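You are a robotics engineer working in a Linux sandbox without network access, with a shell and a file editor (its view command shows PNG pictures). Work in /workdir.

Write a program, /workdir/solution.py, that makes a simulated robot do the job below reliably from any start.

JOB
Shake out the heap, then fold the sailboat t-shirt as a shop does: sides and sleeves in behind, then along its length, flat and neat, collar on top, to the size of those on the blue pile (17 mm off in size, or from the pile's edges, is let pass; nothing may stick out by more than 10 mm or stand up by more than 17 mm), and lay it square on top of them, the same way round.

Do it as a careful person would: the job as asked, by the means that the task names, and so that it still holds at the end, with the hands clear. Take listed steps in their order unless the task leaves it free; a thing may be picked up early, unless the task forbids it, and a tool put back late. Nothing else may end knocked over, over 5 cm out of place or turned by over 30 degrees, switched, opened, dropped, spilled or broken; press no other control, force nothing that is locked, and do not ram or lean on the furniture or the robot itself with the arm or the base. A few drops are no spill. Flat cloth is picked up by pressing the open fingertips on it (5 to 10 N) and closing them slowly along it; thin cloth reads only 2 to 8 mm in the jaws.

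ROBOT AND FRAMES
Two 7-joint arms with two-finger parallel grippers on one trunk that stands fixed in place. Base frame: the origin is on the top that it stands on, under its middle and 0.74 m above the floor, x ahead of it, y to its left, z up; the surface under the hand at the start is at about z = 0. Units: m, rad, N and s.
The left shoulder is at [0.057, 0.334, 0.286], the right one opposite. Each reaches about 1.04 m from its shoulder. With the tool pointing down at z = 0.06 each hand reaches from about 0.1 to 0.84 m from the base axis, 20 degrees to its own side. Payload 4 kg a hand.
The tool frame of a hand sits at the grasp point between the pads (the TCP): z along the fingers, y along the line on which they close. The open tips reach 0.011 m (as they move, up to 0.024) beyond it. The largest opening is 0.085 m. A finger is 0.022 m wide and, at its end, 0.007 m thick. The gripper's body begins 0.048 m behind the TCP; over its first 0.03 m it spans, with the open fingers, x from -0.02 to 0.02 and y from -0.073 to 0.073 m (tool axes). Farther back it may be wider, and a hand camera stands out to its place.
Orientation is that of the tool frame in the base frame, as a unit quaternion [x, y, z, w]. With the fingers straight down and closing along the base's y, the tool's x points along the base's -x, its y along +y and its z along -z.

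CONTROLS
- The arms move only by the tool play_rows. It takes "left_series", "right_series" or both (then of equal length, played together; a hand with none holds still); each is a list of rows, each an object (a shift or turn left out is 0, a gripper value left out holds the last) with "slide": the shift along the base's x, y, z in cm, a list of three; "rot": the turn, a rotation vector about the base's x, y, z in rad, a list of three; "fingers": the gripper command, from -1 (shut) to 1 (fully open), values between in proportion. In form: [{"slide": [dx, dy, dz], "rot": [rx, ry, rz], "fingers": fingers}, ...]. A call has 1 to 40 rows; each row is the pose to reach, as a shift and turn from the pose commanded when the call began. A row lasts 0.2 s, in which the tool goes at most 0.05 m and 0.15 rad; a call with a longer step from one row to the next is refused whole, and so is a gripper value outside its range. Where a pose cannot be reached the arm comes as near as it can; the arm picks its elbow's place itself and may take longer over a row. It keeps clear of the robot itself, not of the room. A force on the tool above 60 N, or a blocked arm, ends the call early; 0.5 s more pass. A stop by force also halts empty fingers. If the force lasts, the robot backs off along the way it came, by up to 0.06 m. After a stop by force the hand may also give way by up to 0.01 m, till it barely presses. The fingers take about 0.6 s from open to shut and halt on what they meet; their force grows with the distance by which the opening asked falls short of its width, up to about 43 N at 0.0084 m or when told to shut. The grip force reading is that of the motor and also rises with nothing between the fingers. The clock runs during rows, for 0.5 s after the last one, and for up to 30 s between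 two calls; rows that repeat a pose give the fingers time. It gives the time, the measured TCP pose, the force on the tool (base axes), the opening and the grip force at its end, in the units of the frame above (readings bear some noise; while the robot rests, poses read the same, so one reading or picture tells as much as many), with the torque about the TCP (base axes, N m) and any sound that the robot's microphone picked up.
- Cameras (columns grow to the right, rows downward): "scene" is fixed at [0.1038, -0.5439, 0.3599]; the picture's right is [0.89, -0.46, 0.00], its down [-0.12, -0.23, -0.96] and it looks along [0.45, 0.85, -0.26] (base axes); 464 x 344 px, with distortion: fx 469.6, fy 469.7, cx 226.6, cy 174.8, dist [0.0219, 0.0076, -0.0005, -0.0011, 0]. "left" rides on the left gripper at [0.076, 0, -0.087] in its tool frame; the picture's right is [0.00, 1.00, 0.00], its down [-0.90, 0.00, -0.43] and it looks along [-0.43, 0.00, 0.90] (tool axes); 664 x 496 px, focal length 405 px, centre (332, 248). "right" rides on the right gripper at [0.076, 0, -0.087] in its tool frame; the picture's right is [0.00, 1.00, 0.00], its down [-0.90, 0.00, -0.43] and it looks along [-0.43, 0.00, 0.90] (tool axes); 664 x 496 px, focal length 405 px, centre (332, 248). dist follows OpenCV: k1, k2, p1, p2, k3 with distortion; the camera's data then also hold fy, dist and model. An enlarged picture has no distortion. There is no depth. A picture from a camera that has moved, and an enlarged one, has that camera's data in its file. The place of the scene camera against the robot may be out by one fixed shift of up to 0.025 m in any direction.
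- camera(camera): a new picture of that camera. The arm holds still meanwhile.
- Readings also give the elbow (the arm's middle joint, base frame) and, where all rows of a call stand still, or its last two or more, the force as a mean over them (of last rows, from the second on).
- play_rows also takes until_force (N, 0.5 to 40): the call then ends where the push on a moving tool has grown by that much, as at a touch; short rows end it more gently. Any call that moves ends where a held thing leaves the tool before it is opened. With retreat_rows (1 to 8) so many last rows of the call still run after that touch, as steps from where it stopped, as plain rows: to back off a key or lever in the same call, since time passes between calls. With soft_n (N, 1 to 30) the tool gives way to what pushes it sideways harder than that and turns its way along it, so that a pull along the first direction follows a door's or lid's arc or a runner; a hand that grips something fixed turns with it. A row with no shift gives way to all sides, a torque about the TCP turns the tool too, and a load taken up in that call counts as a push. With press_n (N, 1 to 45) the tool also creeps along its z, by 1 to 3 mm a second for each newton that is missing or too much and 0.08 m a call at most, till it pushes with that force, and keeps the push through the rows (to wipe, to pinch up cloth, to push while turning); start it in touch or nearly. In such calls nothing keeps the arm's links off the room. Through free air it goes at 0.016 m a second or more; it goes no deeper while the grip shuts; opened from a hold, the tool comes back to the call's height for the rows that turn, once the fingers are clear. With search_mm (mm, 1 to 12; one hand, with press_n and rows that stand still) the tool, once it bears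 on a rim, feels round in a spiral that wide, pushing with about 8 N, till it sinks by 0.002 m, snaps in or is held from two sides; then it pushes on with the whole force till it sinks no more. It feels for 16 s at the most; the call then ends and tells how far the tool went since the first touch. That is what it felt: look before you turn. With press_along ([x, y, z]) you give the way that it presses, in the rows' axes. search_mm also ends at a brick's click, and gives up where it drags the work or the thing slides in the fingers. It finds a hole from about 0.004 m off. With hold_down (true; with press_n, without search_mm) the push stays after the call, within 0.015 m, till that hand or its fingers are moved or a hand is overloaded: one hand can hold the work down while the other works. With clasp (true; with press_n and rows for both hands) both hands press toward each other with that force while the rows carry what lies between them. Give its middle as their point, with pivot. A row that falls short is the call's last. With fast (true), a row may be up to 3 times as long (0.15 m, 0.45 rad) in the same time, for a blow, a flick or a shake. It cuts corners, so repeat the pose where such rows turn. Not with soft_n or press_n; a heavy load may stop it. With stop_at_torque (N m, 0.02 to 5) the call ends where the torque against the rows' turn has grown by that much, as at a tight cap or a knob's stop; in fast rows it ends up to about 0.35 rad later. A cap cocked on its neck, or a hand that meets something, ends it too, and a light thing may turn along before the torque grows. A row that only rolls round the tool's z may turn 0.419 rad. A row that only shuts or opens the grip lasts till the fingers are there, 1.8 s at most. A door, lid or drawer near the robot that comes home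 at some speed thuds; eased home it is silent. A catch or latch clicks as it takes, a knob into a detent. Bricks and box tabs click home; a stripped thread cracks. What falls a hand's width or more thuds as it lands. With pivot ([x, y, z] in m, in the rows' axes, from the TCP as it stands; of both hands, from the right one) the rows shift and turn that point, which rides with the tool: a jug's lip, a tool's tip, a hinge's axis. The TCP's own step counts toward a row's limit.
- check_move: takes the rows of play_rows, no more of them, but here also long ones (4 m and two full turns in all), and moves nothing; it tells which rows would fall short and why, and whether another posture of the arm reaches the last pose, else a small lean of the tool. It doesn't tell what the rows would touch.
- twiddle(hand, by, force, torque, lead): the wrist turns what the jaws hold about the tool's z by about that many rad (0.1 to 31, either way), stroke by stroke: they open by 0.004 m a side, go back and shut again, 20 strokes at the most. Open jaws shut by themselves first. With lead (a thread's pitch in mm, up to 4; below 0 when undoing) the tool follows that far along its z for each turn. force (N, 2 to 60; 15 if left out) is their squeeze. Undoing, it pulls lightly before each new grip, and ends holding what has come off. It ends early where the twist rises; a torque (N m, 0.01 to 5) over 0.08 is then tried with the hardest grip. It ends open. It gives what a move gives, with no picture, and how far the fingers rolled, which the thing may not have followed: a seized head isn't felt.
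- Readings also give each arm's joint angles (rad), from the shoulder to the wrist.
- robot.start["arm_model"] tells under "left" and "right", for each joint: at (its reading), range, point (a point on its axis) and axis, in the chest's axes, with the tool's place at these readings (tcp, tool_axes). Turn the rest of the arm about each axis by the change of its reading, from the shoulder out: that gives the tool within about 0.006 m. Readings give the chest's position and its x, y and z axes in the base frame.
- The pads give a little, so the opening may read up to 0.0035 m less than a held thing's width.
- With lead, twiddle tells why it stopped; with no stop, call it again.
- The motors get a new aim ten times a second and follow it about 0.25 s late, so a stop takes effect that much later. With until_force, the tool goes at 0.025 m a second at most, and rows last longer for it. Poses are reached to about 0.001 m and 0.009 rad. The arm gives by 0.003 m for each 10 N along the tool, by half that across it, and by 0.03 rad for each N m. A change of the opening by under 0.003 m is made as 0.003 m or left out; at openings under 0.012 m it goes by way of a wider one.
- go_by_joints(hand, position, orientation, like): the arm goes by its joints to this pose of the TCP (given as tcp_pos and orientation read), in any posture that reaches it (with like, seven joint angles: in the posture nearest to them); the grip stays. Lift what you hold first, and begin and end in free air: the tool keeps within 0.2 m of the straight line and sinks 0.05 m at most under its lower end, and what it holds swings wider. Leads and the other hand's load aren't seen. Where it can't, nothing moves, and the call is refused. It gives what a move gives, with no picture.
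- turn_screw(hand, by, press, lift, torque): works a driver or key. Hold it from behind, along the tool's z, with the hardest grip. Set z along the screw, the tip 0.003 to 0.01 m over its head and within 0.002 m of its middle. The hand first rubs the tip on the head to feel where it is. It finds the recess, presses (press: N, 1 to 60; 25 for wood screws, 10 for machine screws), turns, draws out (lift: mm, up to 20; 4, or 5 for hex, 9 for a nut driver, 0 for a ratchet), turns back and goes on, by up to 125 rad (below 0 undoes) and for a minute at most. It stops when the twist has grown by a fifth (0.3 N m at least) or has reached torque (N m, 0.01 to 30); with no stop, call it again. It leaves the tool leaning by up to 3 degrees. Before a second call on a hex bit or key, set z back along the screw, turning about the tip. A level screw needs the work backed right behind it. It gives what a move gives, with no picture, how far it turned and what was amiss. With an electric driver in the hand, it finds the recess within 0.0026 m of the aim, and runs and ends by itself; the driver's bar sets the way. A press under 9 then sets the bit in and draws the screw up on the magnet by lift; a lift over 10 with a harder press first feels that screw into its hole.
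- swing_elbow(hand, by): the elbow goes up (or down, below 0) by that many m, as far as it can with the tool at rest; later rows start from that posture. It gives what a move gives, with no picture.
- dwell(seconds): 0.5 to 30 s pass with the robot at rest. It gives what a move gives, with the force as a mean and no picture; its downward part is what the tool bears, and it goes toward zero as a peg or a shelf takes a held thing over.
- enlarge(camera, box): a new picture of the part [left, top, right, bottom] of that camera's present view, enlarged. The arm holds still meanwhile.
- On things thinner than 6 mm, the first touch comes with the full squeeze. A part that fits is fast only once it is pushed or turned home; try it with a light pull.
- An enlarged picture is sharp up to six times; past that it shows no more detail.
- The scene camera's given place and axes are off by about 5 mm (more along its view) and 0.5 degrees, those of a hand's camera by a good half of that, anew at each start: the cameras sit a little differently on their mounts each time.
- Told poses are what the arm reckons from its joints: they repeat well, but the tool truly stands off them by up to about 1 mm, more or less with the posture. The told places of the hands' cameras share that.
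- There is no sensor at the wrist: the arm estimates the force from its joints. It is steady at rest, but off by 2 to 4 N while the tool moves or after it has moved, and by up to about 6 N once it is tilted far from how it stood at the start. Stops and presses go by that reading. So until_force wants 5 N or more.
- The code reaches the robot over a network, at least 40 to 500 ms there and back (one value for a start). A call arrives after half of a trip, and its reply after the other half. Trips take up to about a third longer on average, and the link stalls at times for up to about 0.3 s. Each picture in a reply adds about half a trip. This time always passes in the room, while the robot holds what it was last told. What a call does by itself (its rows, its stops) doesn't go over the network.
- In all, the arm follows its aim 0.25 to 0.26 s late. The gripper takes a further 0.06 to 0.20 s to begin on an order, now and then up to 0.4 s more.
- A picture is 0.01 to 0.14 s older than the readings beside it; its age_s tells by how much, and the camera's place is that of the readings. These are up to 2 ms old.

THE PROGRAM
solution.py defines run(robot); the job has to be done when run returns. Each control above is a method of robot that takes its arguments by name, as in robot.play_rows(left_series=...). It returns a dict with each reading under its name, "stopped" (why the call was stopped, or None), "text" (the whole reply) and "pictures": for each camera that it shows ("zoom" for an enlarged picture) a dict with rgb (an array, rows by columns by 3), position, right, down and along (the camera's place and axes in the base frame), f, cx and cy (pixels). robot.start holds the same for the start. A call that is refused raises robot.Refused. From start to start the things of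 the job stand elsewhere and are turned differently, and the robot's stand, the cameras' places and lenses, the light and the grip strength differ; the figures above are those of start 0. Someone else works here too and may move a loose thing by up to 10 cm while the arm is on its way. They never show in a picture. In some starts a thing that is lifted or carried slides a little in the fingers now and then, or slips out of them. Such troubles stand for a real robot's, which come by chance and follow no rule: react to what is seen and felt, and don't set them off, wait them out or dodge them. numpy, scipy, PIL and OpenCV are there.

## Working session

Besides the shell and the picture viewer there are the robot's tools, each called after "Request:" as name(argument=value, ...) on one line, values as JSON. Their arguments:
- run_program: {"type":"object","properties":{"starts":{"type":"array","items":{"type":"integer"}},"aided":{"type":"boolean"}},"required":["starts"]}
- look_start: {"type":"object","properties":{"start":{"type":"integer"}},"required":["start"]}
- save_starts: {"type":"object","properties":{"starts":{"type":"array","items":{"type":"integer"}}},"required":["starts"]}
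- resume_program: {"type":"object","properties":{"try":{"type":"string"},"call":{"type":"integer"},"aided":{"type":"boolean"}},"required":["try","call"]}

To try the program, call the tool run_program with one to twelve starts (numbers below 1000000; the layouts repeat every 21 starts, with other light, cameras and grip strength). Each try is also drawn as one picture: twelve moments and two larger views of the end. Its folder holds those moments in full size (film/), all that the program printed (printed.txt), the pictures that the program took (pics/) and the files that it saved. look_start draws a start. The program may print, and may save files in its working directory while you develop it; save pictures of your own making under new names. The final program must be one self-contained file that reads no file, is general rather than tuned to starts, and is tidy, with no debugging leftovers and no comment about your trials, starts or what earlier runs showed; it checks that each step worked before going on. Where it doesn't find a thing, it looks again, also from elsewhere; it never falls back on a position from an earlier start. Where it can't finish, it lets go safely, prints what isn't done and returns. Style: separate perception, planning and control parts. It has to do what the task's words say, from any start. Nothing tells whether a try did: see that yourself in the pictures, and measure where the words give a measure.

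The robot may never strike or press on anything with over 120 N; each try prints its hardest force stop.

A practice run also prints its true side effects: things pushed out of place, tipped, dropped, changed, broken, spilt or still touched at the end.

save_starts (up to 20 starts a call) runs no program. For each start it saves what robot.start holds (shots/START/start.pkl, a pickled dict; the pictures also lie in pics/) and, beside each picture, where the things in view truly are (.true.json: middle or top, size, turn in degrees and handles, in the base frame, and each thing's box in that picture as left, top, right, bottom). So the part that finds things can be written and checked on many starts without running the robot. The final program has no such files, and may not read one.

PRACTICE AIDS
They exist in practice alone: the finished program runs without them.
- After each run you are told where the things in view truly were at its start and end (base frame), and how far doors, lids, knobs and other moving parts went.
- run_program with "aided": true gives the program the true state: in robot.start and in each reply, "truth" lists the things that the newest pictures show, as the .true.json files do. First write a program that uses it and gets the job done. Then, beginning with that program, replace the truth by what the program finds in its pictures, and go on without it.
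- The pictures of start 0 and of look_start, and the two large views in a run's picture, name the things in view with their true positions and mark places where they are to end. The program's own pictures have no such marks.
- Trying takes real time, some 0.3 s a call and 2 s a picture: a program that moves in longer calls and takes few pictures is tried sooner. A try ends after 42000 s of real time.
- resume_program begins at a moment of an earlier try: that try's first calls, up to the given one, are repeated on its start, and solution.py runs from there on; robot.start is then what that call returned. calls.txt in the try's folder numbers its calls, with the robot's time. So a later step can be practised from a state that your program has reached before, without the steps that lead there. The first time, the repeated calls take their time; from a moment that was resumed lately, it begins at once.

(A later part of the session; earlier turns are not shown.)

```bash
cd /workdir; cat src/a_base.py; cat src/e_control.py
```

```text
import contextlib
import copy
import itertools
import re

import cv2
import numpy as np
from scipy import ndimage, spatial, stats
from scipy.spatial.transform import Rotation

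HANDS = ("left", "right")
OTHER = {"left": "right", "right": "left"}
UP = np.array([0.0, 0.0, 1.0])


class Failure(Exception):
    """A step did not work; the text says what."""


class Blocked(Failure):
    """The arms cannot make a move."""


class Slipped(Failure):
    """The cloth has left a hand."""


def unit(v):
    v = np.asarray(v, float)
    return v / max(np.linalg.norm(v), 1e-9)


def along(angle):
    return np.array([np.cos(angle), np.sin(angle)])


def bearing(v):
    return float(np.arctan2(v[1], v[0]))


def left_of(v):
    return np.array([-v[1], v[0]])


def rotated(v, angle):
    return np.cos(angle) * v + np.sin(angle) * left_of(v)


def wrap(angle):
    return (angle + np.pi) % (2 * np.pi) - np.pi


# ----------------------------------------------------------------------------
# The robot's geometry
#
# A hand's pose is [x, y, z, heading, lean x, lean y]: the place of the shut
# fingertips, the direction in which the hand camera stands out, and the tilt
# (rad) that moves the wrist that way from straight above the tips.
# ----------------------------------------------------------------------------

SHOULDER = {"left": np.array([0.06, 0.33, 0.286]), "right": np.array([0.06, -0.33, 0.286])}
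UPPER_ARM, FOREARM, WRIST_TO_TCP, TCP_TO_TIP = 0.4208, 0.3143, 0.3095, 0.024
FULL_OPENING = 0.085
CAMERA_PLACE = np.array([0.076, 0.0, -0.087])
CAMERA_AXES = np.array([[0.0, 1.0, 0.0], [-0.903, 0.0, -0.43], [-0.43, 0.0, 0.903]])
# Balls that cover a hand: x, y, z in the tool frame, and radius.
HAND_BALLS = np.array([
    [0, 0, 0.005, 0.022], [0, 0.04, -0.008, 0.016], [0, -0.04, -0.008, 0.016],
    [0, 0.035, -0.05, 0.028], [0, -0.035, -0.05, 0.028],
    [0, 0, -0.10, 0.045], [0.078, 0, -0.095, 0.035], [-0.036, 0, -0.105, 0.027], [0, 0, -0.16, 0.05],
    [0.056, 0.025, -0.156, 0.026], [0.056, -0.025, -0.156, 0.026],
    [0, 0, -0.235, 0.048], [0, 0, -WRIST_TO_TCP, 0.06]])


def pose(xy, z, heading, lean=(0.0, 0.0)):
    return np.array([xy[0], xy[1], z, heading, lean[0], lean[1]], float)


def tool_frames(poses):
    """TCP positions and orientation matrices of an array of poses."""
    poses = np.atleast_2d(poses)
    c, s, zero = np.cos(poses[:, 3]), np.sin(poses[:, 3]), np.zeros(len(poses))
    upright = np.stack([c, s, zero, s, -c, zero, zero, zero, zero - 1], 1).reshape(-1, 3, 3)
    axes = Rotation.from_rotvec(np.stack([-poses[:, 5], poses[:, 4], zero], 1)).as_matrix() @ upright
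    return poses[:, :3] - TCP_TO_TIP * axes[:, :, 2], axes


def pose_of(tcp, axes, near_heading):
    """The pose of a tool frame, with the heading unwound to lie near the one given."""
    back = -axes[:, 2]
    lean = unit(back[:2]) * np.arccos(np.clip(back[2], -1, 1))
    x_axis = Rotation.from_rotvec([lean[1], -lean[0], 0]).apply(axes[:, 0])
    heading = near_heading + wrap(bearing(x_axis) - near_heading)
    return np.r_[tcp + TCP_TO_TIP * axes[:, 2], heading, lean]


class Postures:
    """An arm's elbow-up postures at an array of poses."""

    def __init__(self, hand, poses):
        poses = np.atleast_2d(poses)
        self.hand, shoulder = hand, SHOULDER[hand]
        self.tcp, self.axes = tool_frames(poses)
        self.wrist = self.tcp - WRIST_TO_TCP * self.axes[:, :, 2]
        reach = self.wrist - shoulder
        span = np.linalg.norm(reach, axis=1)
        self.azimuth = np.arctan2(reach[:, 1], reach[:, 0])
        out = np.stack([np.cos(self.azimuth), np.sin(self.azimuth), 0 * span], 1)
        spread = np.arccos(np.clip((UPPER_ARM ** 2 + span ** 2 - FOREARM ** 2) / (2 * UPPER_ARM * span), -1, 1))
        self.pitch = np.arccos(reach[:, 2] / span) - spread
        self.bend = np.arccos(np.clip((span ** 2 - UPPER_ARM ** 2 - FOREARM ** 2) / (2 * UPPER_ARM * FOREARM), -1, 1))
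        self.elbow = shoulder + UPPER_ARM * (np.sin(self.pitch)[:, None] * out + np.cos(self.pitch)[:, None] * UP)
        slope = (self.pitch + self.bend)[:, None]
        across = np.cross(UP, out)
        forearm = np.stack([np.cos(slope) * out - np.sin(slope) * UP, across,
                            np.sin(slope) * out + np.cos(slope) * UP], 1)
        local = forearm @ self.axes
        self.twist = np.arctan2(local[:, 1, 2], local[:, 0, 2])
        self.flex = np.arccos(np.clip(local[:, 2, 2], -1, 1))
        plain_roll = poses[:, 3] - self.azimuth
        self.roll = plain_roll + wrap(np.arctan2(local[:, 2, 1], local[:, 2, 0]) - plain_roll)
        # Room left to the nearest limit, in metres; a radian counts as 0.2 m.
        self.slack = np.min([span - 0.25, 0.724 - span, 0.2 * (2.0 - self.flex), 0.2 * (self.flex - 0.2),
                             0.2 * (2.85 - np.abs(self.roll)), 0.2 * (2.4 - np.abs(self.azimuth)),
                             0.2 * (2.0 - np.abs(self.twist)), 0.1 * (self.pitch - 0.1)], axis=0)

    def joints(self):
        """Joint angles of the first posture."""
        side = -1 if self.hand == "left" else 1
        return [float(a[0]) for a in (side * self.azimuth, self.pitch, 0 * self.pitch, self.bend,
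                                      -side * self.twist, self.flex, side * self.roll)]

    def balls(self):
        """Centres (pose, ball, xyz) and radii of balls that cover the hand, then the arm."""
        hand = self.tcp[:, None] + np.einsum("nij,kj->nki", self.axes, HAND_BALLS[:, :3])
        shoulder = SHOULDER[self.hand]
        arm = [self.wrist + t * (self.elbow - self.wrist) for t in (0.25, 0.5, 0.75, 1.0)]
        arm += [shoulder + t * (self.elbow - shoulder) for t in (0.75, 0.5, 0.25)]
        return np.concatenate([hand, np.stack(arm, 1)], 1), np.r_[HAND_BALLS[:, 3], [0.055] * len(arm)]


# ----------------------------------------------------------------------------
# Control
# ----------------------------------------------------------------------------

PRESS, PAT = 8.5, 10.0
NEARLY_SHUT, FULL_JAWS = 0.018, 0.016
ELBOW_DRIFT, ELBOW_ROOM = 0.015, 0.08


def tip_drop(opening):
    """How much higher the fingertips stand at this opening than when shut."""
    return 0.057 * (1 - np.sqrt(1 - ((opening / 2 - 0.005) / 0.057) ** 2))


def touching(grip, shift, opening):
    """The pose in which the open fingertips touch the cloth for a grip."""
    return raised(grip + opening * shift, 0.009 * np.linalg.norm(grip[4:]) - tip_drop(opening))


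def first(flags):
    """The number of flags before the first that is set."""
    return int(np.argmax(np.r_[flags, True]))


class Arms:
    """Moves the two hands and takes their pictures."""

    def __init__(self, robot, space):
        self.robot, self.space = robot, space
        self.wood = {}
        self.pose = {}
        self.read(robot.start)

    def read(self, reply):
        self.reply = reply
        for hand in HANDS:
            tcp = np.array(reply[f"{hand}_tcp_pos"], float)
            axes = Rotation.from_quat(reply[f"{hand}_orientation"]).as_matrix()
            self.pose[hand] = pose_of(tcp, axes, 0.0)
            roll = reply[f"{hand}_joint angles"][6] * (-1 if hand == "left" else 1)
            self.pose[hand][3] += 2 * np.pi * np.round((roll - Postures(hand, self.pose[hand]).roll[0]) / (2 * np.pi))

    def jaws(self, hand):
        return self.reply[f"{hand}_gripper_width"]

    def series(self, rows, openings=()):
        """Rows of poses as the robot takes them; openings has a width (or None) for each row."""
        series = {}
        for hand, path in rows.items():
            (tcp,), (axes,) = tool_frames(self.pose[hand])
            tcps, frames = tool_frames(path)
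            turns = Rotation.from_matrix(frames @ axes.T).as_rotvec()
            for before, turn in zip(turns, turns[1:]):
                if np.linalg.norm(turn - before) > np.pi:
                    turn -= 2 * np.pi * unit(turn)
            series[f"{hand}_series"] = [{"slide": (100 * (p - tcp)).tolist(), "rot": r.tolist()}
                                        for p, r in zip(tcps, turns)]
            for row, width in zip(series[f"{hand}_series"], openings):
                if width is not None:
                    row["fingers"] = float(np.clip(2 * width / FULL_OPENING - 1, -1, 1))
        return series

    def play(self, rows, openings=(), **options):
        self.read(self.robot.play_rows(**self.series(rows, openings), **options))

    def out_of_reach(self, rows):
        """For each row, whether the robot as it stands would fall short of it."""
        lists = re.findall(r"fall short: row ([\d, ]+)", self.robot.check_move(**self.series(rows))["text"])
        numbers = [int(number) for number in re.findall(r"\d+", " ".join(lists))]
        return np.isin(np.arange(len(next(iter(rows.values())))) + 1, numbers)

    def shortfalls(self, move):
        """The same for a whole move."""
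        for step in (0.06, 0.1, 0.2):
            rows, places = in_steps({hand: np.vstack([self.pose[hand], path]) for hand, path in move.items()}, step, 4 * step)
            if len(places) <= 40:
                break
        return self.out_of_reach({hand: path[:40] for hand, path in rows.items()})

    def near_a_wall(self, rows):
        """For each row, whether an elbow, which the robot lets drift sideways, could by then have come near a wall."""
        near = []
        for hand, path in rows.items():
            arm = Postures(hand, np.vstack([self.pose[hand], path]))
            sideways = left_of(along(arm.azimuth)).T
            offset = (self.reply[f"{hand}_elbow"] - arm.elbow[0])[:2] @ sideways[0]
            drift = np.minimum(ELBOW_DRIFT * np.arange(len(sideways)), 0.2)[:, None]
            near += [self.space.from_walls(arm.elbow[:, :2] + (offset + sign * drift) * sideways) < ELBOW_ROOM for sign in (1, -1)]
        return np.any(near, axis=0)[1:]

    def raise_elbows(self, tolerance):
        """Swings each elbow up that has sunk away from where the planning takes it to be."""
        for hand in HANDS:
            offset = Postures(hand, self.pose[hand]).elbow[0] - self.reply[f"{hand}_elbow"]
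            if np.linalg.norm(offset) > tolerance:
                try:
                    self.read(self.robot.swing_elbow(hand=hand, by=float(max(offset[2], 0.0) + 0.02)))
                except self.robot.Refused:
                    pass

    def follow(self, move, step=0.04, openings=None, regardless=False):
        """Goes along a move from the present poses; openings has a width (or None) for each of its poses.

        Rows that stay out of reach with the elbows raised end the move, unless it is to go on regardless.
        """
        rows, places = in_steps({hand: np.vstack([self.pose[hand], path]) for hand, path in move.items()}, step, 0.14)
        widths = [None if openings is None else openings[int(np.ceil(place - 1e-9)) - 1] for place in places]
        done, halted_at = 0, None

        def part(count):
            return {hand: path[done:done + count] for hand, path in rows.items()}

        while done < len(places):
            if self.near_a_wall(part(4)).any():
                self.raise_elbows(0.03)
            wound = np.max([np.abs(path[:, 3] - path[0, 3]) for path in part(40).values()], axis=0) > 2.5
            count = min(max(first(wound | self.near_a_wall(part(40))), 2), len(places) - done)
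            free = count if halted_at == done and regardless else first(self.out_of_reach(part(count)))
            if free < count:
                if free <= 1 and halted_at == done:
                    raise Blocked("the arms cannot go on")
                count = max(free - 1, 0)
                halted_at = done + count
            if count:
                self.play(part(count), widths[done:done + count])
                self.check_arrival(part(count), 0.05 if regardless else 0.02)
            done += count
            if halted_at == done:
                self.raise_elbows(0.02)

    def check_arrival(self, rows, tolerance):
        stopped = self.reply["stopped"]
        if stopped:
            raise (Slipped if "left the tool" in stopped else Blocked)(f"a move ended early ({stopped})")
        if max(np.linalg.norm(self.pose[hand][:3] - path[-1, :3]) for hand, path in rows.items()) > tolerance:
            raise Blocked("a move fell short")

    def travel(self, goal, opening, lowest):
        """Brings both empty hands to poses, crossing no lower than lowest."""
        for attempt, margin in enumerate((0.02, 0.03, 0.01, 0.015)):
            self.unwind()
            with contextlib.suppress(Blocked):
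                self.cross(goal, opening, lowest, margin, attempt)
                if not self.wound_up():
                    return self.raise_elbows(0.05)
        raise Blocked("no free way for the arms was found")

    def cross(self, goal, opening, lowest, margin=0.015, seed=0):
        """One try at travel."""
        ends = np.array([[poses[hand] for hand in HANDS] for poses in (self.pose, goal)])
        clear = ends.copy()
        clear[..., 2] = np.maximum(clear[..., 2], lowest)
        route = self.space.way(*clear, margin, seed)
        if route is None:
            raise Blocked("no free way for the arms was found")
        route = np.array([ends[0], *route, ends[1]])
        moving = np.abs(np.diff(route, axis=0)).max((1, 2)) > 0.003
        moving[-1] |= not moving.any()
        self.follow({hand: route[1:][moving, k] for k, hand in enumerate(HANDS)}, 0.045, [opening] * moving.sum())

    def make_ready(self, move, opening, lowest):
        """Brings the hands to the start of a move, and one that has no part in it out of the way."""
        goal = {hand: path[0] for hand, path in move.items()}
        for idle in set(HANDS) - set(move):
            here = [self.pose[idle]] if self.pose[idle][2] > 0.15 else []
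            goal[idle] = self.space.aside(OTHER[idle], move[OTHER[idle]], *here)[0]
        self.travel(goal, opening, lowest)

    def wound_up(self):
        """The hands whose upper arm leans back or is turned far round, which brings the shoulder to its limits."""
        joints = {hand: self.reply[f"{hand}_joint angles"] for hand in HANDS}
        return [hand for hand in HANDS if joints[hand][1] < -0.15 or abs(joints[hand][2]) > 1.7]

    def unwind(self):
        """Takes such arms by their joints to the usual posture."""
        for hand in self.wound_up():
            with contextlib.suppress(Blocked):
                self.cross({hand: np.r_[self.pose[hand][:2], max(self.pose[hand][2], 0.22), self.pose[hand][3:]],
                            OTHER[hand]: self.space.parks(OTHER[hand])[0]}, FULL_OPENING, 0.14)
            arm = Postures(hand, pose([0.42, 0.55 * SHOULDER[hand][1]], 0.3, 0.0))
            self.read(self.robot.go_by_joints(hand=hand, position=arm.tcp[0].tolist(), like=arm.joints(),
                                              orientation=Rotation.from_matrix(arm.axes[0]).as_quat().tolist()))

    def settle(self):
        self.read(self.robot.dwell(seconds=0.5))

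    def picture(self, hand, points=None):
        """A View from a hand's camera; with points, enlarged to the part that holds them."""
        if points is None:
            return View(self.robot.camera(camera=hand)["pictures"][hand])
        camera = self.robot.start["pictures"][hand]
        (tcp,), (axes,) = tool_frames(self.pose[hand])
        rays = (points - tcp - axes @ CAMERA_PLACE) @ axes @ CAMERA_AXES.T
        pixels = camera["f"] * rays[:, :2] / rays[:, 2:] + [camera["cx"], camera["cy"]]
        size = np.array(camera["rgb"].shape[1::-1])
        half = size / 2 * min(1.0, np.max((np.ptp(pixels, axis=0) + 16) / size))
        middle = np.clip((pixels.min(0) + pixels.max(0)) / 2, half, size - half)
        box = [int(round(v)) for v in (*(middle - half), *(middle + half))]
        return View(self.robot.enlarge(camera=hand, box=box)["pictures"]["zoom"])

    def look(self, points, height=0.5, pair=False, lowest=0.08):
        """Views of the points from above: one, or two from places apart."""
        goal, hands = self.space.viewpoints(points, self.pose, height, pair)
        self.travel(goal, FULL_OPENING, lowest)
        self.settle()
        return [self.picture(hand, points).balance(self.wood[hand]) for hand in hands]

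    def look_twice(self, points, height, lowest):
        """Two views of the points by one camera, a step apart, to tell heights from."""
        goal, (hand,) = self.space.viewpoints(points, self.pose, height, False)
        self.travel(goal, FULL_OPENING, lowest)
        self.settle()
        earlier = self.picture(hand, points)
        self.travel({**goal, hand: self.space.step_aside(goal, hand)}, FULL_OPENING, lowest)
        self.settle()
        return [view.balance(self.wood[hand]) for view in (earlier, self.picture(hand, points))]

    def pinch(self, grips, opening, thickness):
        """Presses the open fingertips on the cloth and closes them slowly along it; tells whether all hold enough.

        A grip is the pose to end at, and the hand's shift from it for each metre that the jaws are open.
        """
        widths = np.r_[[opening] * 4, np.linspace(opening, NEARLY_SHUT, int((opening - NEARLY_SHUT) / 0.009) + 2)]
        touch = {hand: touching(*grip, opening) for hand, grip in grips.items()}
        self.follow({hand: np.array([raised(p, 0.015), p]) for hand, p in touch.items()}, 0.045, regardless=True)
        self.play({hand: self.pose[hand] + np.outer(widths - opening, shift) for hand, (_, shift) in grips.items()},
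                  widths, press_n=PRESS, press_along=[0, 0, -1])
        # Shut under the press, the fingers would stall on the table before they grip hard.
        self.play({hand: np.tile(raised(self.pose[hand] - NEARLY_SHUT * shift * [1, 1, 0.5, 0, 0, 0], 0.002), (2, 1))
                   for hand, (_, shift) in grips.items()}, [0.0])
        return all(thickness < self.jaws(hand) < FULL_JAWS for hand in grips)

    def carry(self, move, pace, shake=None):
        """Takes the pinched cloth along a move, shaking it at that knot; tells whether it got to the end.

        Cloth that slips from one hand is taken back by the other or, once past the middle, on to the end.
        """
        def go(knots):
            self.follow({hand: path[knots] for hand, path in move.items()}, pace, regardless=True)

        count = len(next(iter(move.values())))
        try:
            if shake:
                go(slice(1, shake + 1))
                self.shake(left_of(unit(self.pose["left"][:2] - self.pose["right"][:2])))
            go(slice((shake or 0) + 1, None))
            return True
        except Slipped:
            here = int(np.argmin(sum(np.linalg.norm(path[:, :3] - self.pose[hand][:3], axis=1) for hand, path in move.items())))
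            onward = here >= count // 2
            with contextlib.suppress(Slipped):
                go(slice(min(here + 1, count - 1), None) if onward else slice(max(here - 1, 0), None, -1))
            return onward

    def shake(self, direction):
        swing = np.outer([1, 1, -1, -1, 1, 1, -1, -1, 0, 0], np.r_[0.04 * direction, 0, 0, 0, 0])
        rows = {hand: self.pose[hand] + swing for hand in HANDS}
        self.play(rows, fast=True)
        self.check_arrival(rows, 0.05)

    def pat(self, move):
        """Presses with the fingertips at the end of a move, and goes back to its start."""
        self.follow({hand: path[1:] for hand, path in move.items()})
        self.play({hand: np.tile(self.pose[hand], (3, 1)) for hand in move}, press_n=PAT, press_along=[0, 0, -1])
        self.follow({hand: path[:1] for hand, path in move.items()})

    def release(self, hands, opening=0.03):
        """Opens the fingers, the lower one staying where it is, and draws the hands back along their fingers."""
        rows = {}
        for hand in hands:
            here = self.pose[hand]
            axes = tool_frames(here)[1][0]
            upper = axes[:, 1] * np.clip(axes[2, 1] / 0.3, -1, 1) * (opening - self.jaws(hand)) / 2
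            shifts = [upper / 2, upper, upper - 0.012 * axes[:, 2], upper - 0.03 * axes[:, 2] + 0.004 * UP,
                      upper - 0.03 * axes[:, 2] + 0.025 * UP]
            rows[hand] = here + np.pad(shifts, ((0, 0), (0, 3)))
        self.play(rows, [opening])

    def let_go(self):
        """Sets down whatever the hands hold, and lifts them clear."""
        def to_heights(hands, lowest, highest):
            rises = {hand: np.clip(self.pose[hand][2], lowest, highest) - self.pose[hand][2] for hand in hands}
            if any(rises.values()):
                with contextlib.suppress(Failure, self.robot.Refused):
                    self.follow({hand: raised(self.pose[hand][None], rise) for hand, rise in rises.items()})

        holding = [hand for hand in HANDS if self.jaws(hand) < FULL_JAWS]
        to_heights(holding, -np.inf, 0.09)
        if holding:
            self.play({hand: np.tile(self.pose[hand], (2, 1)) for hand in holding}, [0.04])
        to_heights(HANDS, 0.18, np.inf)
```

```bash
cd /workdir/dev; cat v6.py; cat runview.py; python v6.py 020 340 343 344 349 347 341; cat ../runs/020_start341/log.txt | cut -c1-220 | grep -v "^CALL" | head -80
```

```text
import sys
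from runview import *
b=sys.argv[1]; R=[Run(f'{b}_start{s}') for s in sys.argv[2:]]; rows=[[],[],[]]
def planned(r,after,im,box,hx,hy,res):
    pl=[x for x in r.g('PLAN') if x[1]>=after][0][2]; v=[nums(t) for t in re.findall(r'array\(\[([^\]]*)\]',pl)]
    for p,c in zip((v[0],v[2]),((0,0,255),(0,255,0))):
        q=box.local(np.array(p[:2])); P=lambda a:(int((a[0]+hx)/res),int((hy-a[1])/res))
        d=box.local(box.centre+along(p[3]+np.pi/2))*0.024; cv2.line(im,P(q-d),P(q+d),c,1); cv2.circle(im,P(q+d),3,c,1); cv2.circle(im,P(q-d),3,c,1)
    return [x for x in r.g('JAWS') if x[1]>=after][0][2][5:]
for r in R:
    res=0.0011; box=Box(r.body.at(0,0.0),r.body.angle,0,0); e=r.g('STRIP')[0]
    im=pic(r.at('STRIP')[0],box,0.13,0.25,res,0.008); t=planned(r,e[1],im,box,0.13,0.25,res); rows[0].append(label(im,f'{r.start} {t}'))
    rows[1].append(mark(pic(r.at('PACKET')[0],Box(r.body.at(0,-0.165),r.body.angle+np.pi,0,0),0.13,0.15,res,0.016),0.13,0.15,res,0.0945,-0.1145,0.1145))
    if r.g('STACK'):
        p=nums([x for x in r.g('PILE') if x[1]<r.g('STACK')[0][1]][-1][2]); pile=Box(p[1:3],p[3],0,0)
        rows[2].append(mark(pic(r.at('STACK',-1,2)[0],pile,0.13,0.15,res,0.059),0.13,0.15,res,0.0945,-0.1145,0.1145))
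    else: rows[2].append(rows[1][-1]*0)
cv2.imwrite('/workdir/view/a.png',np.vstack([np.hstack(x) for x in rows]))
import re,sys,glob,os,numpy as np,cv2
from sol import *
from stereo import warp,truepile,heights,show
from top import loadpic
def nums(t): return [float(x) for x in re.findall(r'-?\d+\.?\d*(?:e[-+]?\d+)?',t)]
class Run:
    def __init__(s,name):
        s.name=name; s.dir=f'/workdir/runs/{name}'; s.L=open(s.dir+'/log.txt').read().split('\n'); s.start=int(name.split('start')[-1])
        s.zoom={}; fs=sorted(glob.glob(s.dir+'/pics/*zoom.png'),key=lambda f:int(os.path.basename(f).split('_')[0])); ns=[int(l.split()[0][1:]) for l in s.L if l.startswith('#') and ' enlarge ' in l]
        s.zoom=dict(zip(ns,fs)); s.ev=[]; n=0
        for l in s.L:
            if l.startswith('#'): n=int(l.split()[0][1:])
            elif l and l.split()[0].isupper(): s.ev.append((l.split()[0],n,l))
        g=lambda k:[e for e in s.ev if e[0]==k]; s.g=g
        if g('SITE'): v=nums(g('SITE')[0][2]); s.site=Box(v[:2],v[2],0.32,0.44)
        if g('BODY'): b=nums(g('BODY')[0][2]); s.body=Box(s.site.at(b[0],b[1]),s.site.angle+b[2],b[3],b[4])
        s.pile=truepile(s.start)
    def last(s,n,k=1): return [s.zoom[m] for m in sorted(s.zoom) if m<=n][-k:]
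    def at(s,key,i=0,k=1): e=s.g(key); return s.last(e[i][1],k) if e else None
def pic(f,box,hx,hy,res=0.001,z=0.006):
    W,H=int(2*hx/res),int(2*hy/res)
    if f is None: return np.zeros((H,W,3),'u1')
    p=loadpic(f); im=warp(p,p['rgb'],box,hx,hy,res,z)[:,:,::-1].astype('f4'); return np.clip(im*125/np.median(im[im.sum(2)>0]),0,255).astype('u1').copy()
def mark(im,hx,hy,res,x,y0,y1,col=(255,255,255)):
    P=lambda a,b:(int(round((a+hx)/res)),int(round((hy-b)/res))); cv2.rectangle(im,P(-x,y1),P(x,y0),col,1); return im
def label(im,t): cv2.putText(im,str(t),(3,14),0,0.5,(0,255,255),1); return im
def grid(ims,n):
    ims=ims+[np.zeros_like(ims[0])]*(-len(ims)%n); return np.vstack([np.hstack(ims[i:i+n]) for i in range(0,len(ims),n)])
def view_of(r,f):
    if not hasattr(r,'wood'):
        fs=sorted(glob.glob(r.dir+'/pics/*.png'),key=lambda f:int(os.path.basename(f).split('_')[0])); fs=[f for f in fs if int(os.path.basename(f).split('_')[0])>0]
        r.wood={h:View(loadpic([f for f in fs if h in os.path.basename(f)][0])).wood_colour() for h in HANDS}
        r.hand=dict(zip(r.zoom.values(),[re.search("'camera': '(\\w+)",l).group(1) for l in r.L if l.startswith('#') and ' enlarge ' in l]))
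    return View(loadpic(f)).balance(r.wood[r.hand[f]])
def pile_at(r,n):
    p=nums([x for x in r.g('PILE') if x[1]<=n][-1][2]); return Box(p[1:3],*p[3:7])
def cloth_at(r,n,z):
    import tables
    return Cloth(view_of(r,r.last(n)[0]),tables.load(r.start%21),pile_at(r,n),z)
if __name__=='__main__':
    b,what=sys.argv[1:3]; R=[Run(f'{b}_start{s}') for s in sys.argv[3:]]; ims=[]
    for r in R:
        if what=='flat' and r.g('BODY'): ims.append(label(pic(r.at('BODY')[0],r.body,0.26,0.25,0.0015),r.start))
        if what=='strip' and r.g('STRIP'): ims.append(label(mark(pic(r.at('STRIP')[0],r.body,0.14,0.25,0.001,0.01),0.14,0.25,0.001,0.0945,-0.22,0.22),r.start))
        if what=='packet' and r.g('PACKET'): ims.append(label(mark(pic(r.at('PACKET')[0],Box(r.body.at(0,0.107),r.body.angle,0,0),0.14,0.15,0.0008,0.014),0.14,0.15,0.0008,0.0945,-0.1145,0.1145),r.start))
        if what in('final','first') and r.g('STACK'): ims.append(label(mark(pic(r.at('STACK',-1 if what=='final' else 0,2)[0],r.pile,0.14,0.16,0.0008,0.056),0.14,0.16,0.0008,0.0945,-0.1145,0.1145),r.start))
    cv2.imwrite('/workdir/view/a.png',grid(ims,{'strip':6}.get(what,5 if len(ims) in(5,9,10) else 4)))
V 341 {} 01:07:26
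#1 check_move n=21 {} real=1 t=None
#2 play_rows n=21 {} real=15 t=5.0 l:[0.394, 0.026, 0.398] w=0.0851 g=0.0 F=[1.7, 0.8, -1.1] q=[0.9, 0.3, 0.3, 1.2, -0.1, 1.6, 1.1] e=[0.15, 0.23, 0.68] r:[0.375, -0.2, 0.396] w=0.0851 g=0.1 F=[2.3, -0.1, -1.7] q=[1.0, 0
#3 check_move n=12 {} real=1 t=None
#4 play_rows n=12 {} real=9 t=8.2 l:[0.398, 0.146, 0.445] w=0.0851 g=0.1 F=[2.1, 0.0, -0.2] q=[0.9, 0.2, 0.5, 1.2, -0.1, 1.8, -0.1] e=[0.12, 0.27, 0.7] r:[0.395, -0.172, 0.446] w=0.0851 g=0.0 F=[1.7, -0.7, 0.2] q=[1.0, 0
#5 check_move n=2 {} real=1 t=None
#6 play_rows n=2 {} real=3 t=9.3 l:[0.4, 0.17, 0.455] w=0.0851 g=0.1 F=[1.0, 0.5, 0.4] q=[0.9, 0.2, 0.6, 1.2, -0.1, 1.8, -0.3] e=[0.11, 0.28, 0.7] r:[0.4, -0.17, 0.455] w=0.0851 g=0.0 F=[1.8, -0.4, -1.5] q=[1.0, 0.2, 0.7
#7 camera n=0 {'camera': 'left'} real=2 t=None
#8 camera n=0 {'camera': 'right'} real=2 t=None
#9 check_move n=22 {} real=1 t=None
#10 play_rows n=22 {} real=17 t=15.1 l:[0.445, 0.12, 0.458] w=0.0851 g=0.2 F=[-0.1, 0.0, -0.4] q=[0.8, 0.3, 0.3, 1.0, 0.0, 1.8, 1.2] e=[0.15, 0.25, 0.69] r:[0.462, -0.167, 0.46] w=0.0851 g=0.1 F=[3.6, 0.2, 0.5] q=[0.7, 0
#11 check_move n=11 {} real=1 t=None
#12 play_rows n=11 {} real=9 t=18.1 l:[0.456, 0.17, 0.464] w=0.0851 g=0.0 F=[0.6, 0.1, -0.1] q=[0.5, 0.2, 0.1, 1.2, 0.1, 1.6, 2.6] e=[0.12, 0.3, 0.7] r:[0.454, -0.171, 0.464] w=0.0851 g=0.0 F=[2.0, 0.0, -0.9] q=[0.7, 0.1
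#13 camera n=0 {'camera': 'left'} real=2 t=None
#14 camera n=0 {'camera': 'right'} real=2 t=None
#15 check_move n=20 {} real=1 t=None
#16 play_rows n=20 {} real=13 t=23.4 l:[0.384, 0.026, 0.402] w=0.0851 g=0.0 F=[2.0, 0.4, -0.1] q=[0.6, 0.4, 0.1, 1.1, -0.4, 1.8, 2.2] e=[0.2, 0.24, 0.67] r:[0.474, -0.239, 0.254] w=0.0851 g=0.1 F=[2.3, 0.4, 0.2] q=[0.7, 
#17 check_move n=3 {} real=1 t=None
#18 play_rows n=3 {} real=4 t=24.8 l:[0.355, 0.014, 0.388] w=0.0851 g=0.1 F=[2.4, 0.1, 0.7] q=[0.6, 0.4, 0.1, 1.2, -0.5, 1.7, 2.1] e=[0.19, 0.25, 0.68] r:[0.462, -0.249, 0.194] w=0.0851 g=0.0 F=[2.0, 0.9, 1.5] q=[0.7, 0.
#19 swing_elbow n=0 {'hand': 'right', 'by': 0.029782823612818348} real=4 t=26.0 r:[0.462, -0.249, 0.194] w=0.0851 g=0.1 F=[1.3, 0.0, 2.0] q=[0.6, 0.4, 0.5, 1.8, -0.2, 1.0, 0.2] e=[0.2, -0.24, 0.67] !! right hand out of r
#20 dwell n=0 {'seconds': 0.5} real=3 t=27.2
#21 enlarge n=0 {'camera': 'left', 'box': [123, 13, 546, 328]} real=2 t=None
#22 check_move n=3 {} real=1 t=None
#23 play_rows n=3 {} real=5 t=28.7 l:[0.41, -0.081, 0.388] w=0.0851 g=0.0 F=[1.3, 1.5, 0.1] q=[0.7, 0.6, 0.1, 0.8, -0.5, 1.9, 1.9] e=[0.26, 0.18, 0.62] r:[0.462, -0.249, 0.194] w=0.0851 g=0.2 F=[1.5, -0.1, 1.8] q=[0.6, 0
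#24 swing_elbow n=0 {'hand': 'right', 'by': 0.025205463154649093} real=4 t=29.8 r:[0.462, -0.249, 0.194] w=0.0851 g=0.1 F=[1.1, -0.4, 1.3] q=[0.5, 0.4, 0.5, 1.8, -0.2, 1.0, 0.2] e=[0.2, -0.25, 0.68] !! right hand out of 
#25 dwell n=0 {'seconds': 0.5} real=3 t=30.9
#26 enlarge n=0 {'camera': 'left', 'box': [219, 13, 646, 332]} real=1 t=None
PILE 26 [ 0.26  -0.072] -2.427 0.192 0.2298 0.036
PUSH 26 [0. 0.] [ 0.   -0.05]
#27 check_move n=11 {} real=77 t=None
#28 play_rows n=11 {} real=8 t=64.0 l:[0.144, -0.173, 0.106] w=0.0851 g=0.1 F=[1.5, 0.7, 0.8] q=[1.5, 0.7, 0.2, 1.6, -0.2, 0.9, 1.2] e=[0.08, 0.06, 0.61] r:[0.394, -0.262, 0.194] w=0.0851 g=0.2 F=[3.4, 0.6, 0.8] q=[0.6, 
#29 check_move n=8 {} real=0 t=None
#30 check_move n=16 {} real=0 t=None
#31 play_rows n=16 {} real=16 t=68.1 l:[0.19, -0.133, 0.105] w=0.0851 g=0.0 F=[0.6, 0.4, 0.4] q=[1.4, 0.6, 0.2, 1.7, -0.2, 0.8, 1.3] e=[0.1, 0.08, 0.62]
#32 check_move n=10 {} real=1 t=None
#33 play_rows n=10 {} real=10 t=71.7 l:[0.342, -0.015, 0.456] w=0.0851 g=0.1 F=[-1.3, -0.3, 0.6] q=[0.8, 0.4, 0.2, 0.9, -0.3, 1.9, 1.9] e=[0.17, 0.22, 0.67] r:[0.461, -0.248, 0.194] w=0.0851 g=0.1 F=[0.5, -2.2, -2.0] q=[
#34 dwell n=0 {'seconds': 0.5} real=4 t=72.8
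#35 enlarge n=0 {'camera': 'left', 'box': [128, 14, 528, 312]} real=1 t=None
#36 check_move n=3 {} real=1 t=None
#37 play_rows n=3 {} real=5 t=74.5 l:[0.246, -0.069, 0.456] w=0.0851 g=0.2 F=[2.1, 0.7, 0.7] q=[1.1, 0.3, 0.2, 1.0, -0.3, 1.8, 1.7] e=[0.13, 0.21, 0.68] r:[0.462, -0.249, 0.194] w=0.0851 g=0.0 F=[1.1, -0.8, -1.5] q=[0.5,
#38 dwell n=0 {'seconds': 0.5} real=3 t=75.6
#39 enlarge n=0 {'camera': 'left', 'box': [142, 107, 514, 386]} real=1 t=None
PILE 39 [ 0.298 -0.029] -2.378 0.1904 0.2308 0.037
PUSH 39 [ 0.007 -0.057] [ 0.107 -0.057]
#40 check_move n=21 {} real=1 t=None
#41 play_rows n=21 {} real=14 t=81.2 l:[0.428, 0.152, 0.194] w=0.0851 g=0.1 F=[-0.5, -0.4, 1.5] q=[1.0, 0.4, 0.7, 1.8, -0.3, 1.0, 0.3] e=[0.16, 0.19, 0.67] r:[0.393, -0.14, 0.104] w=0.0851 g=0.0 F=[1.9, -0.2, 0.7] q=[0.7
#42 swing_elbow n=0 {'hand': 'left', 'by': 0.03186308172397066} real=4 t=82.5 l:[0.429, 0.152, 0.194] w=0.0851 g=0.1 F=[0.0, -0.4, 1.1] q=[0.8, 0.4, 0.5, 1.8, -0.2, 1.0, 0.2] e=[0.17, 0.22, 0.68] !! left hand out of reac
#43 swing_elbow n=0 {'hand': 'right', 'by': 0.029248727132253776} real=3 t=83.7 r:[0.394, -0.14, 0.105] w=0.0851 g=0.0 F=[1.9, -1.0, 0.9] q=[0.6, 0.6, 0.4, 1.9, -0.6, 0.9, -0.6] e=[0.25, -0.21, 0.64] !! right hand out of
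#44 check_move n=9 {} real=0 t=None
#45 check_move n=18 {} real=1 t=None
#46 play_rows n=18 {} real=16 t=88.2 r:[0.322, -0.056, 0.105] w=0.0851 g=0.1 F=[3.4, -1.4, 0.0] q=[0.8, 0.5, 0.4, 2.0, -0.7, 0.8, -0.9] e=[0.2, -0.18, 0.65]
#47 check_move n=21 {} real=1 t=None
#48 play_rows n=21 {} real=17 t=93.9 l:[0.355, 0.072, 0.39] w=0.0851 g=0.1 F=[0.3, 1.3, 0.5] q=[0.5, 0.4, -0.0, 1.2, -0.3, 1.9, 2.1] e=[0.21, 0.26, 0.67] r:[0.462, -0.249, 0.194] w=0.0851 g=0.0 F=[0.8, -0.5, 0.2] q=[0.5,
#49 dwell n=0 {'seconds': 0.5} real=3 t=95.0
#50 enlarge n=0 {'camera': 'left', 'box': [104, 10, 546, 341]} real=1 t=None
#51 check_move n=3 {} real=1 t=None
#52 play_rows n=3 {} real=4 t=96.8 l:[0.26, 0.016, 0.389] w=0.0851 g=0.1 F=[1.8, 2.7, 2.0] q=[0.6, 0.3, -0.1, 1.4, -0.4, 1.7, 1.9] e=[0.16, 0.27, 0.69] r:[0.461, -0.249, 0.194] w=0.0851 g=0.1 F=[0.4, -1.6, 0.6] q=[0.5, 0
#53 dwell n=0 {'seconds': 0.5} real=3 t=97.9
#54 enlarge n=0 {'camera': 'left', 'box': [106, 103, 554, 437]} real=1 t=None
PILE 54 [0.242 0.04 ] -2.417 0.1911 0.2307 0.035
ROOM 2 [ 0.097 -0.06 ] heap 334 559
#55 check_move n=21 {} real=48 t=None
#56 play_rows n=21 {} real=17 t=120.2 l:[0.236, -0.217, 0.314] w=0.0851 g=0.0 F=[-0.3, 2.1, -0.7] q=[1.5, 0.4, 0.3, 1.5, 0.0, 0.9, -0.8] e=[0.07, 0.18, 0.68] r:[0.42, -0.273, 0.393] w=0.0851 g=0.0 F=[2.1, 1.0, -1.8] q=[0
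#57 swing_elbow n=0 {'hand': 'right', 'by': 0.02684598353586874} real=3 t=121.3 r:[0.42, -0.274, 0.393] w=0.0851 g=0.0 F=[2.0, -0.4, -2.1] q=[0.6, 0.4, 0.6, 1.2, 0.0, 1.9, -1.1] e=[0.19, -0.24, 0.68] !! right hand out of
#58 dwell n=0 {'seconds': 0.5} real=4 t=122.5
#59 enlarge n=0 {'camera': 'left', 'box': [108, 19, 529, 333]} real=2 t=None
#60 enlarge n=0 {'camera': 'right', 'box': [103, 0, 538, 325]} real=2 t=None
STATE see {}
SEEN 60 True 0.0289 False
#61 check_move n=26 {} real=13 t=None
#62 play_rows n=26 {} real=15 t=133.3 l:[0.346, -0.222, 0.07] w=0.0552 g=0.0 F=[2.2, -0.7, 1.8] q=[1.2, 0.9, 0.5, 1.3, -0.6, 1.0, -1.8] e=[0.17, 0.01, 0.54] r:[0.273, -0.409, 0.07] w=0.0552 g=0.0 F=[0.8, -0.7, -0.7] q=[0
#63 swing_elbow n=0 {'hand': 'left', 'by': 0.032182975277388434} real=4 t=134.6 l:[0.346, -0.222, 0.07] w=0.0552 g=0.0 F=[1.6, -1.0, 2.1] q=[1.2, 0.9, 0.3, 1.3, -0.5, 0.9, -1.9] e=[0.19, 0.03, 0.55] !! left hand out of r
#64 check_move n=26 {} real=1 t=None
PLAN 64 2.9 {'left': (array([ 0.344, -0.226,  0.004,  1.17 ,  0.073,  0.173]), array([ 0.631, -0.167,  0.012,  0.683, -0.141,  0.141]), np.float64(0.2)), 'right': (array([ 0.27 , -0.419,  0.004,  1.17 ,  0.161,  0.38 ]),
#65 camera n=0 {'camera': 'left'} real=1 t=None
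#66 camera n=0 {'camera': 'right'} real=2 t=None
#67 check_move n=2 {} real=1 t=None
#68 play_rows n=2 {} real=22 t=136.3 l:[0.345, -0.221, 0.024] w=0.0552 g=0.0 F=[0.0, 0.5, 1.7] q=[1.2, 1.0, 0.3, 1.3, -0.5, 0.8, -1.8] e=[0.2, 0.01, 0.52] r:[0.274, -0.41, 0.025] w=0.0552 g=0.7 F=[0.9, 1.3, 3.0] q=[0.4, 
#69 play_rows n=10 {'press_n': 8.5, 'press_along': [0, 0, -1]} real=137 t=139.5 l:[0.344, -0.222, 0.026] w=0.0168 g=1.4 F=[-2.4, 4.2, 9.1] q=[1.2, 1.0, 0.3, 1.3, -0.5, 0.8, -1.8] e=[0.2, 0.01, 0.52] r:[0.273, -0.409, 0.0
#70 play_rows n=2 {} real=79 t=141.1 l:[0.342, -0.222, 0.025] w=0.0048 g=41.0 F=[-2.0, 2.1, 5.6] q=[1.2, 1.0, 0.3, 1.3, -0.5, 0.8, -1.8] e=[0.2, 0.02, 0.53] r:[0.272, -0.409, 0.029] w=0.0067 g=14.7 F=[3.3, 0.2, 5.2] q=[0
```

View /workdir/view/a.png

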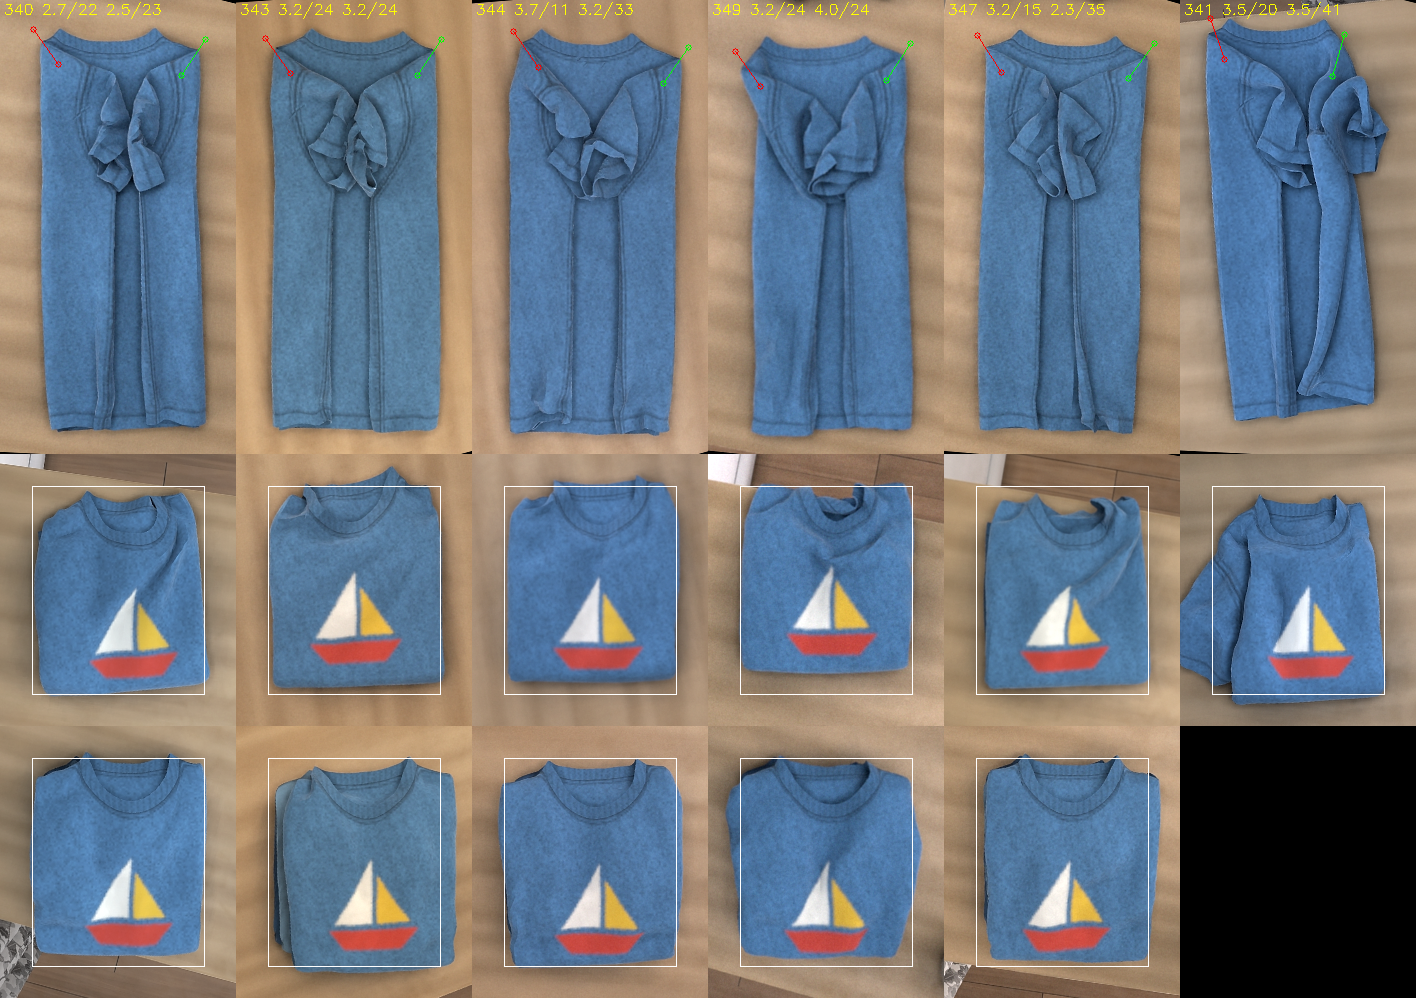

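```bash
cd /workdir/dev; grep -v "^#" ../runs/020_start341/log.txt | grep -v STATE | cut -c1-330 | tail -32; cat v7.py
```

```text
PLAN 109 1.8 {'left': (array([0.409, 0.023, 0.004, 0.066, 0.187, 0.012]), array([ 0.511, -0.123,  0.016,  1.266,  0.106, -0.173]), np.float64(0.26)), 'right': (array([ 0.187, -0.199,  0.004,  0.666,  0.206,  0.162]), array([ 0.255, -0.286,  0.012,  0.666,  0.247, -0.314]), np.float64(0.35))}
JAWS 3.2/41 3.2/40
HELD 3.2/41 3.2/41
DID True 120 01:57:21
SEEN 126 True 0.1037 False
PLAN 132 32.0 {'left': (array([ 0.609, -0.235,  0.004,  0.066, -0.599, -0.04 ]), array([ 0.56 , -0.157,  0.022,  1.266, -0.247,  0.314]), np.float64(0.6)), 'right': (array([ 0.385, -0.424,  0.004,  1.266,  0.045,  0.143]), array([ 0.302, -0.334,  0.012,  0.066,  0.036,  0.597]), np.float64(0.6))}
JAWS 2.9/37 2.9/41
HELD 2.4/35 2.9/41
DID True 143 02:04:27
SEEN 148 True 0.0727 False
TUCK 1 [0.139 0.118]
PLAN 151 1.8 {'right': (array([ 0.623, -0.214,  0.004,  1.266,  0.169,  0.537]), array([ 0.569, -0.161,  0.018,  0.066, -0.247,  0.314]), np.float64(0.54))}
JAWS 2.9/14
HELD 36.5/0 3.2/14
DID True 159 02:10:06
SEEN 164 True 0.0702 False
STRIP [-0.001  0.009] 0.022006308704360045 0.19829485774428832 0.44118388163206035 [array([0.082, 0.083, 0.079, 0.072, 0.064, 0.092, 0.077]), array([0.074, 0.081, 0.086, 0.092, 0.096, 0.099, 0.102])]
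PLAN 169 2.0 {'left': (array([ 0.549,  0.011,  0.004, -0.583, -0.227,  0.269]), array([ 0.205, -0.292,  0.014, -1.183, -0.309,  0.346]), np.float64(0.54)), 'right': (array([ 0.617, -0.105,  0.004, -1.183,  0.093,  0.038]), array([ 0.297, -0.37 ,  0.014, -0.583,  0.091, -0.254]), np.float64(0.25))}
JAWS 3.5/20 3.5/41
HELD 2.9/41 3.2/40
DID True 178 02:17:53
PILE 187 [0.242 0.04 ] -2.416 0.1911 0.2308 0.035
SEEN 191 True 0.0418 True
PACKET [ 0.007 -0.163] -0.20493412729178662 0.24208045308996934 0.24500778907555903
PUSH 191 [ 0.097 -0.06 ] [ 0.007 -0.057]
PILE 206 [ 0.306 -0.023] -2.36 0.1906 0.2303 0.035
PUSH 206 [ 0.007 -0.067] [0. 0.]
PILE 220 [ 0.271 -0.05 ] -2.389 0.192 0.2299 0.036
PUSH 220 [ 0.009 -0.023] [0. 0.]
PILE 233 [ 0.269 -0.053] -2.386 0.1921 0.2291 0.035
Not done: the shirt is not folded to the size of the pile.
done 02:21:14
import sys
from runview import *
b=sys.argv[1]; R=[Run(f'{b}_start{s}') for s in sys.argv[2:]]; rows=[[],[],[]]
res=0.0017;hx=0.245;hy=0.245
def draw(im,box,pl):
    v=[nums(t) for t in re.findall(r'array\(\[([^\]]*)\]',pl)]; P=lambda a:(int((a[0]+hx)/res),int((hy-a[1])/res))
    for p,c in zip(v,((0,0,255),(0,160,255),(0,255,0),(255,255,0))):
        q=box.local(np.array(p[:2])); d=box.local(box.centre+along(p[3]+np.pi/2))*0.018; cv2.line(im,P(q-d),P(q+d),c,2)
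        cv2.line(im,P(q),P(q+box.local(box.centre+np.array(p[4:6]))*0.06),(255,255,255),1)
for r in R:
    box=Box(r.body.centre,r.body.angle,0,0); n=r.g('BODY')[0][1]; m=r.g('STRIP')[0][1]
    P=[x for x in r.g('PLAN') if n<=x[1]<=m][-2:]; J=[x for x in r.g('JAWS') if n<=x[1]<=m][-2:]
    for k in(0,1):
        im=pic(r.last(P[k][1])[0],box,hx,hy,res,0.006); draw(im,box,P[k][2]); rows[k].append(label(im,f'{r.start} {J[k][2][5:]} d{P[k][2].split()[2]}'))
    rows[2].append(mark(pic(r.at('STRIP')[0],box,hx,hy,res,0.008),hx,hy,res,0.0945,-0.22,0.22))
cv2.imwrite('/workdir/view/a.png',np.vstack([np.hstack(x) for x in rows]))
```

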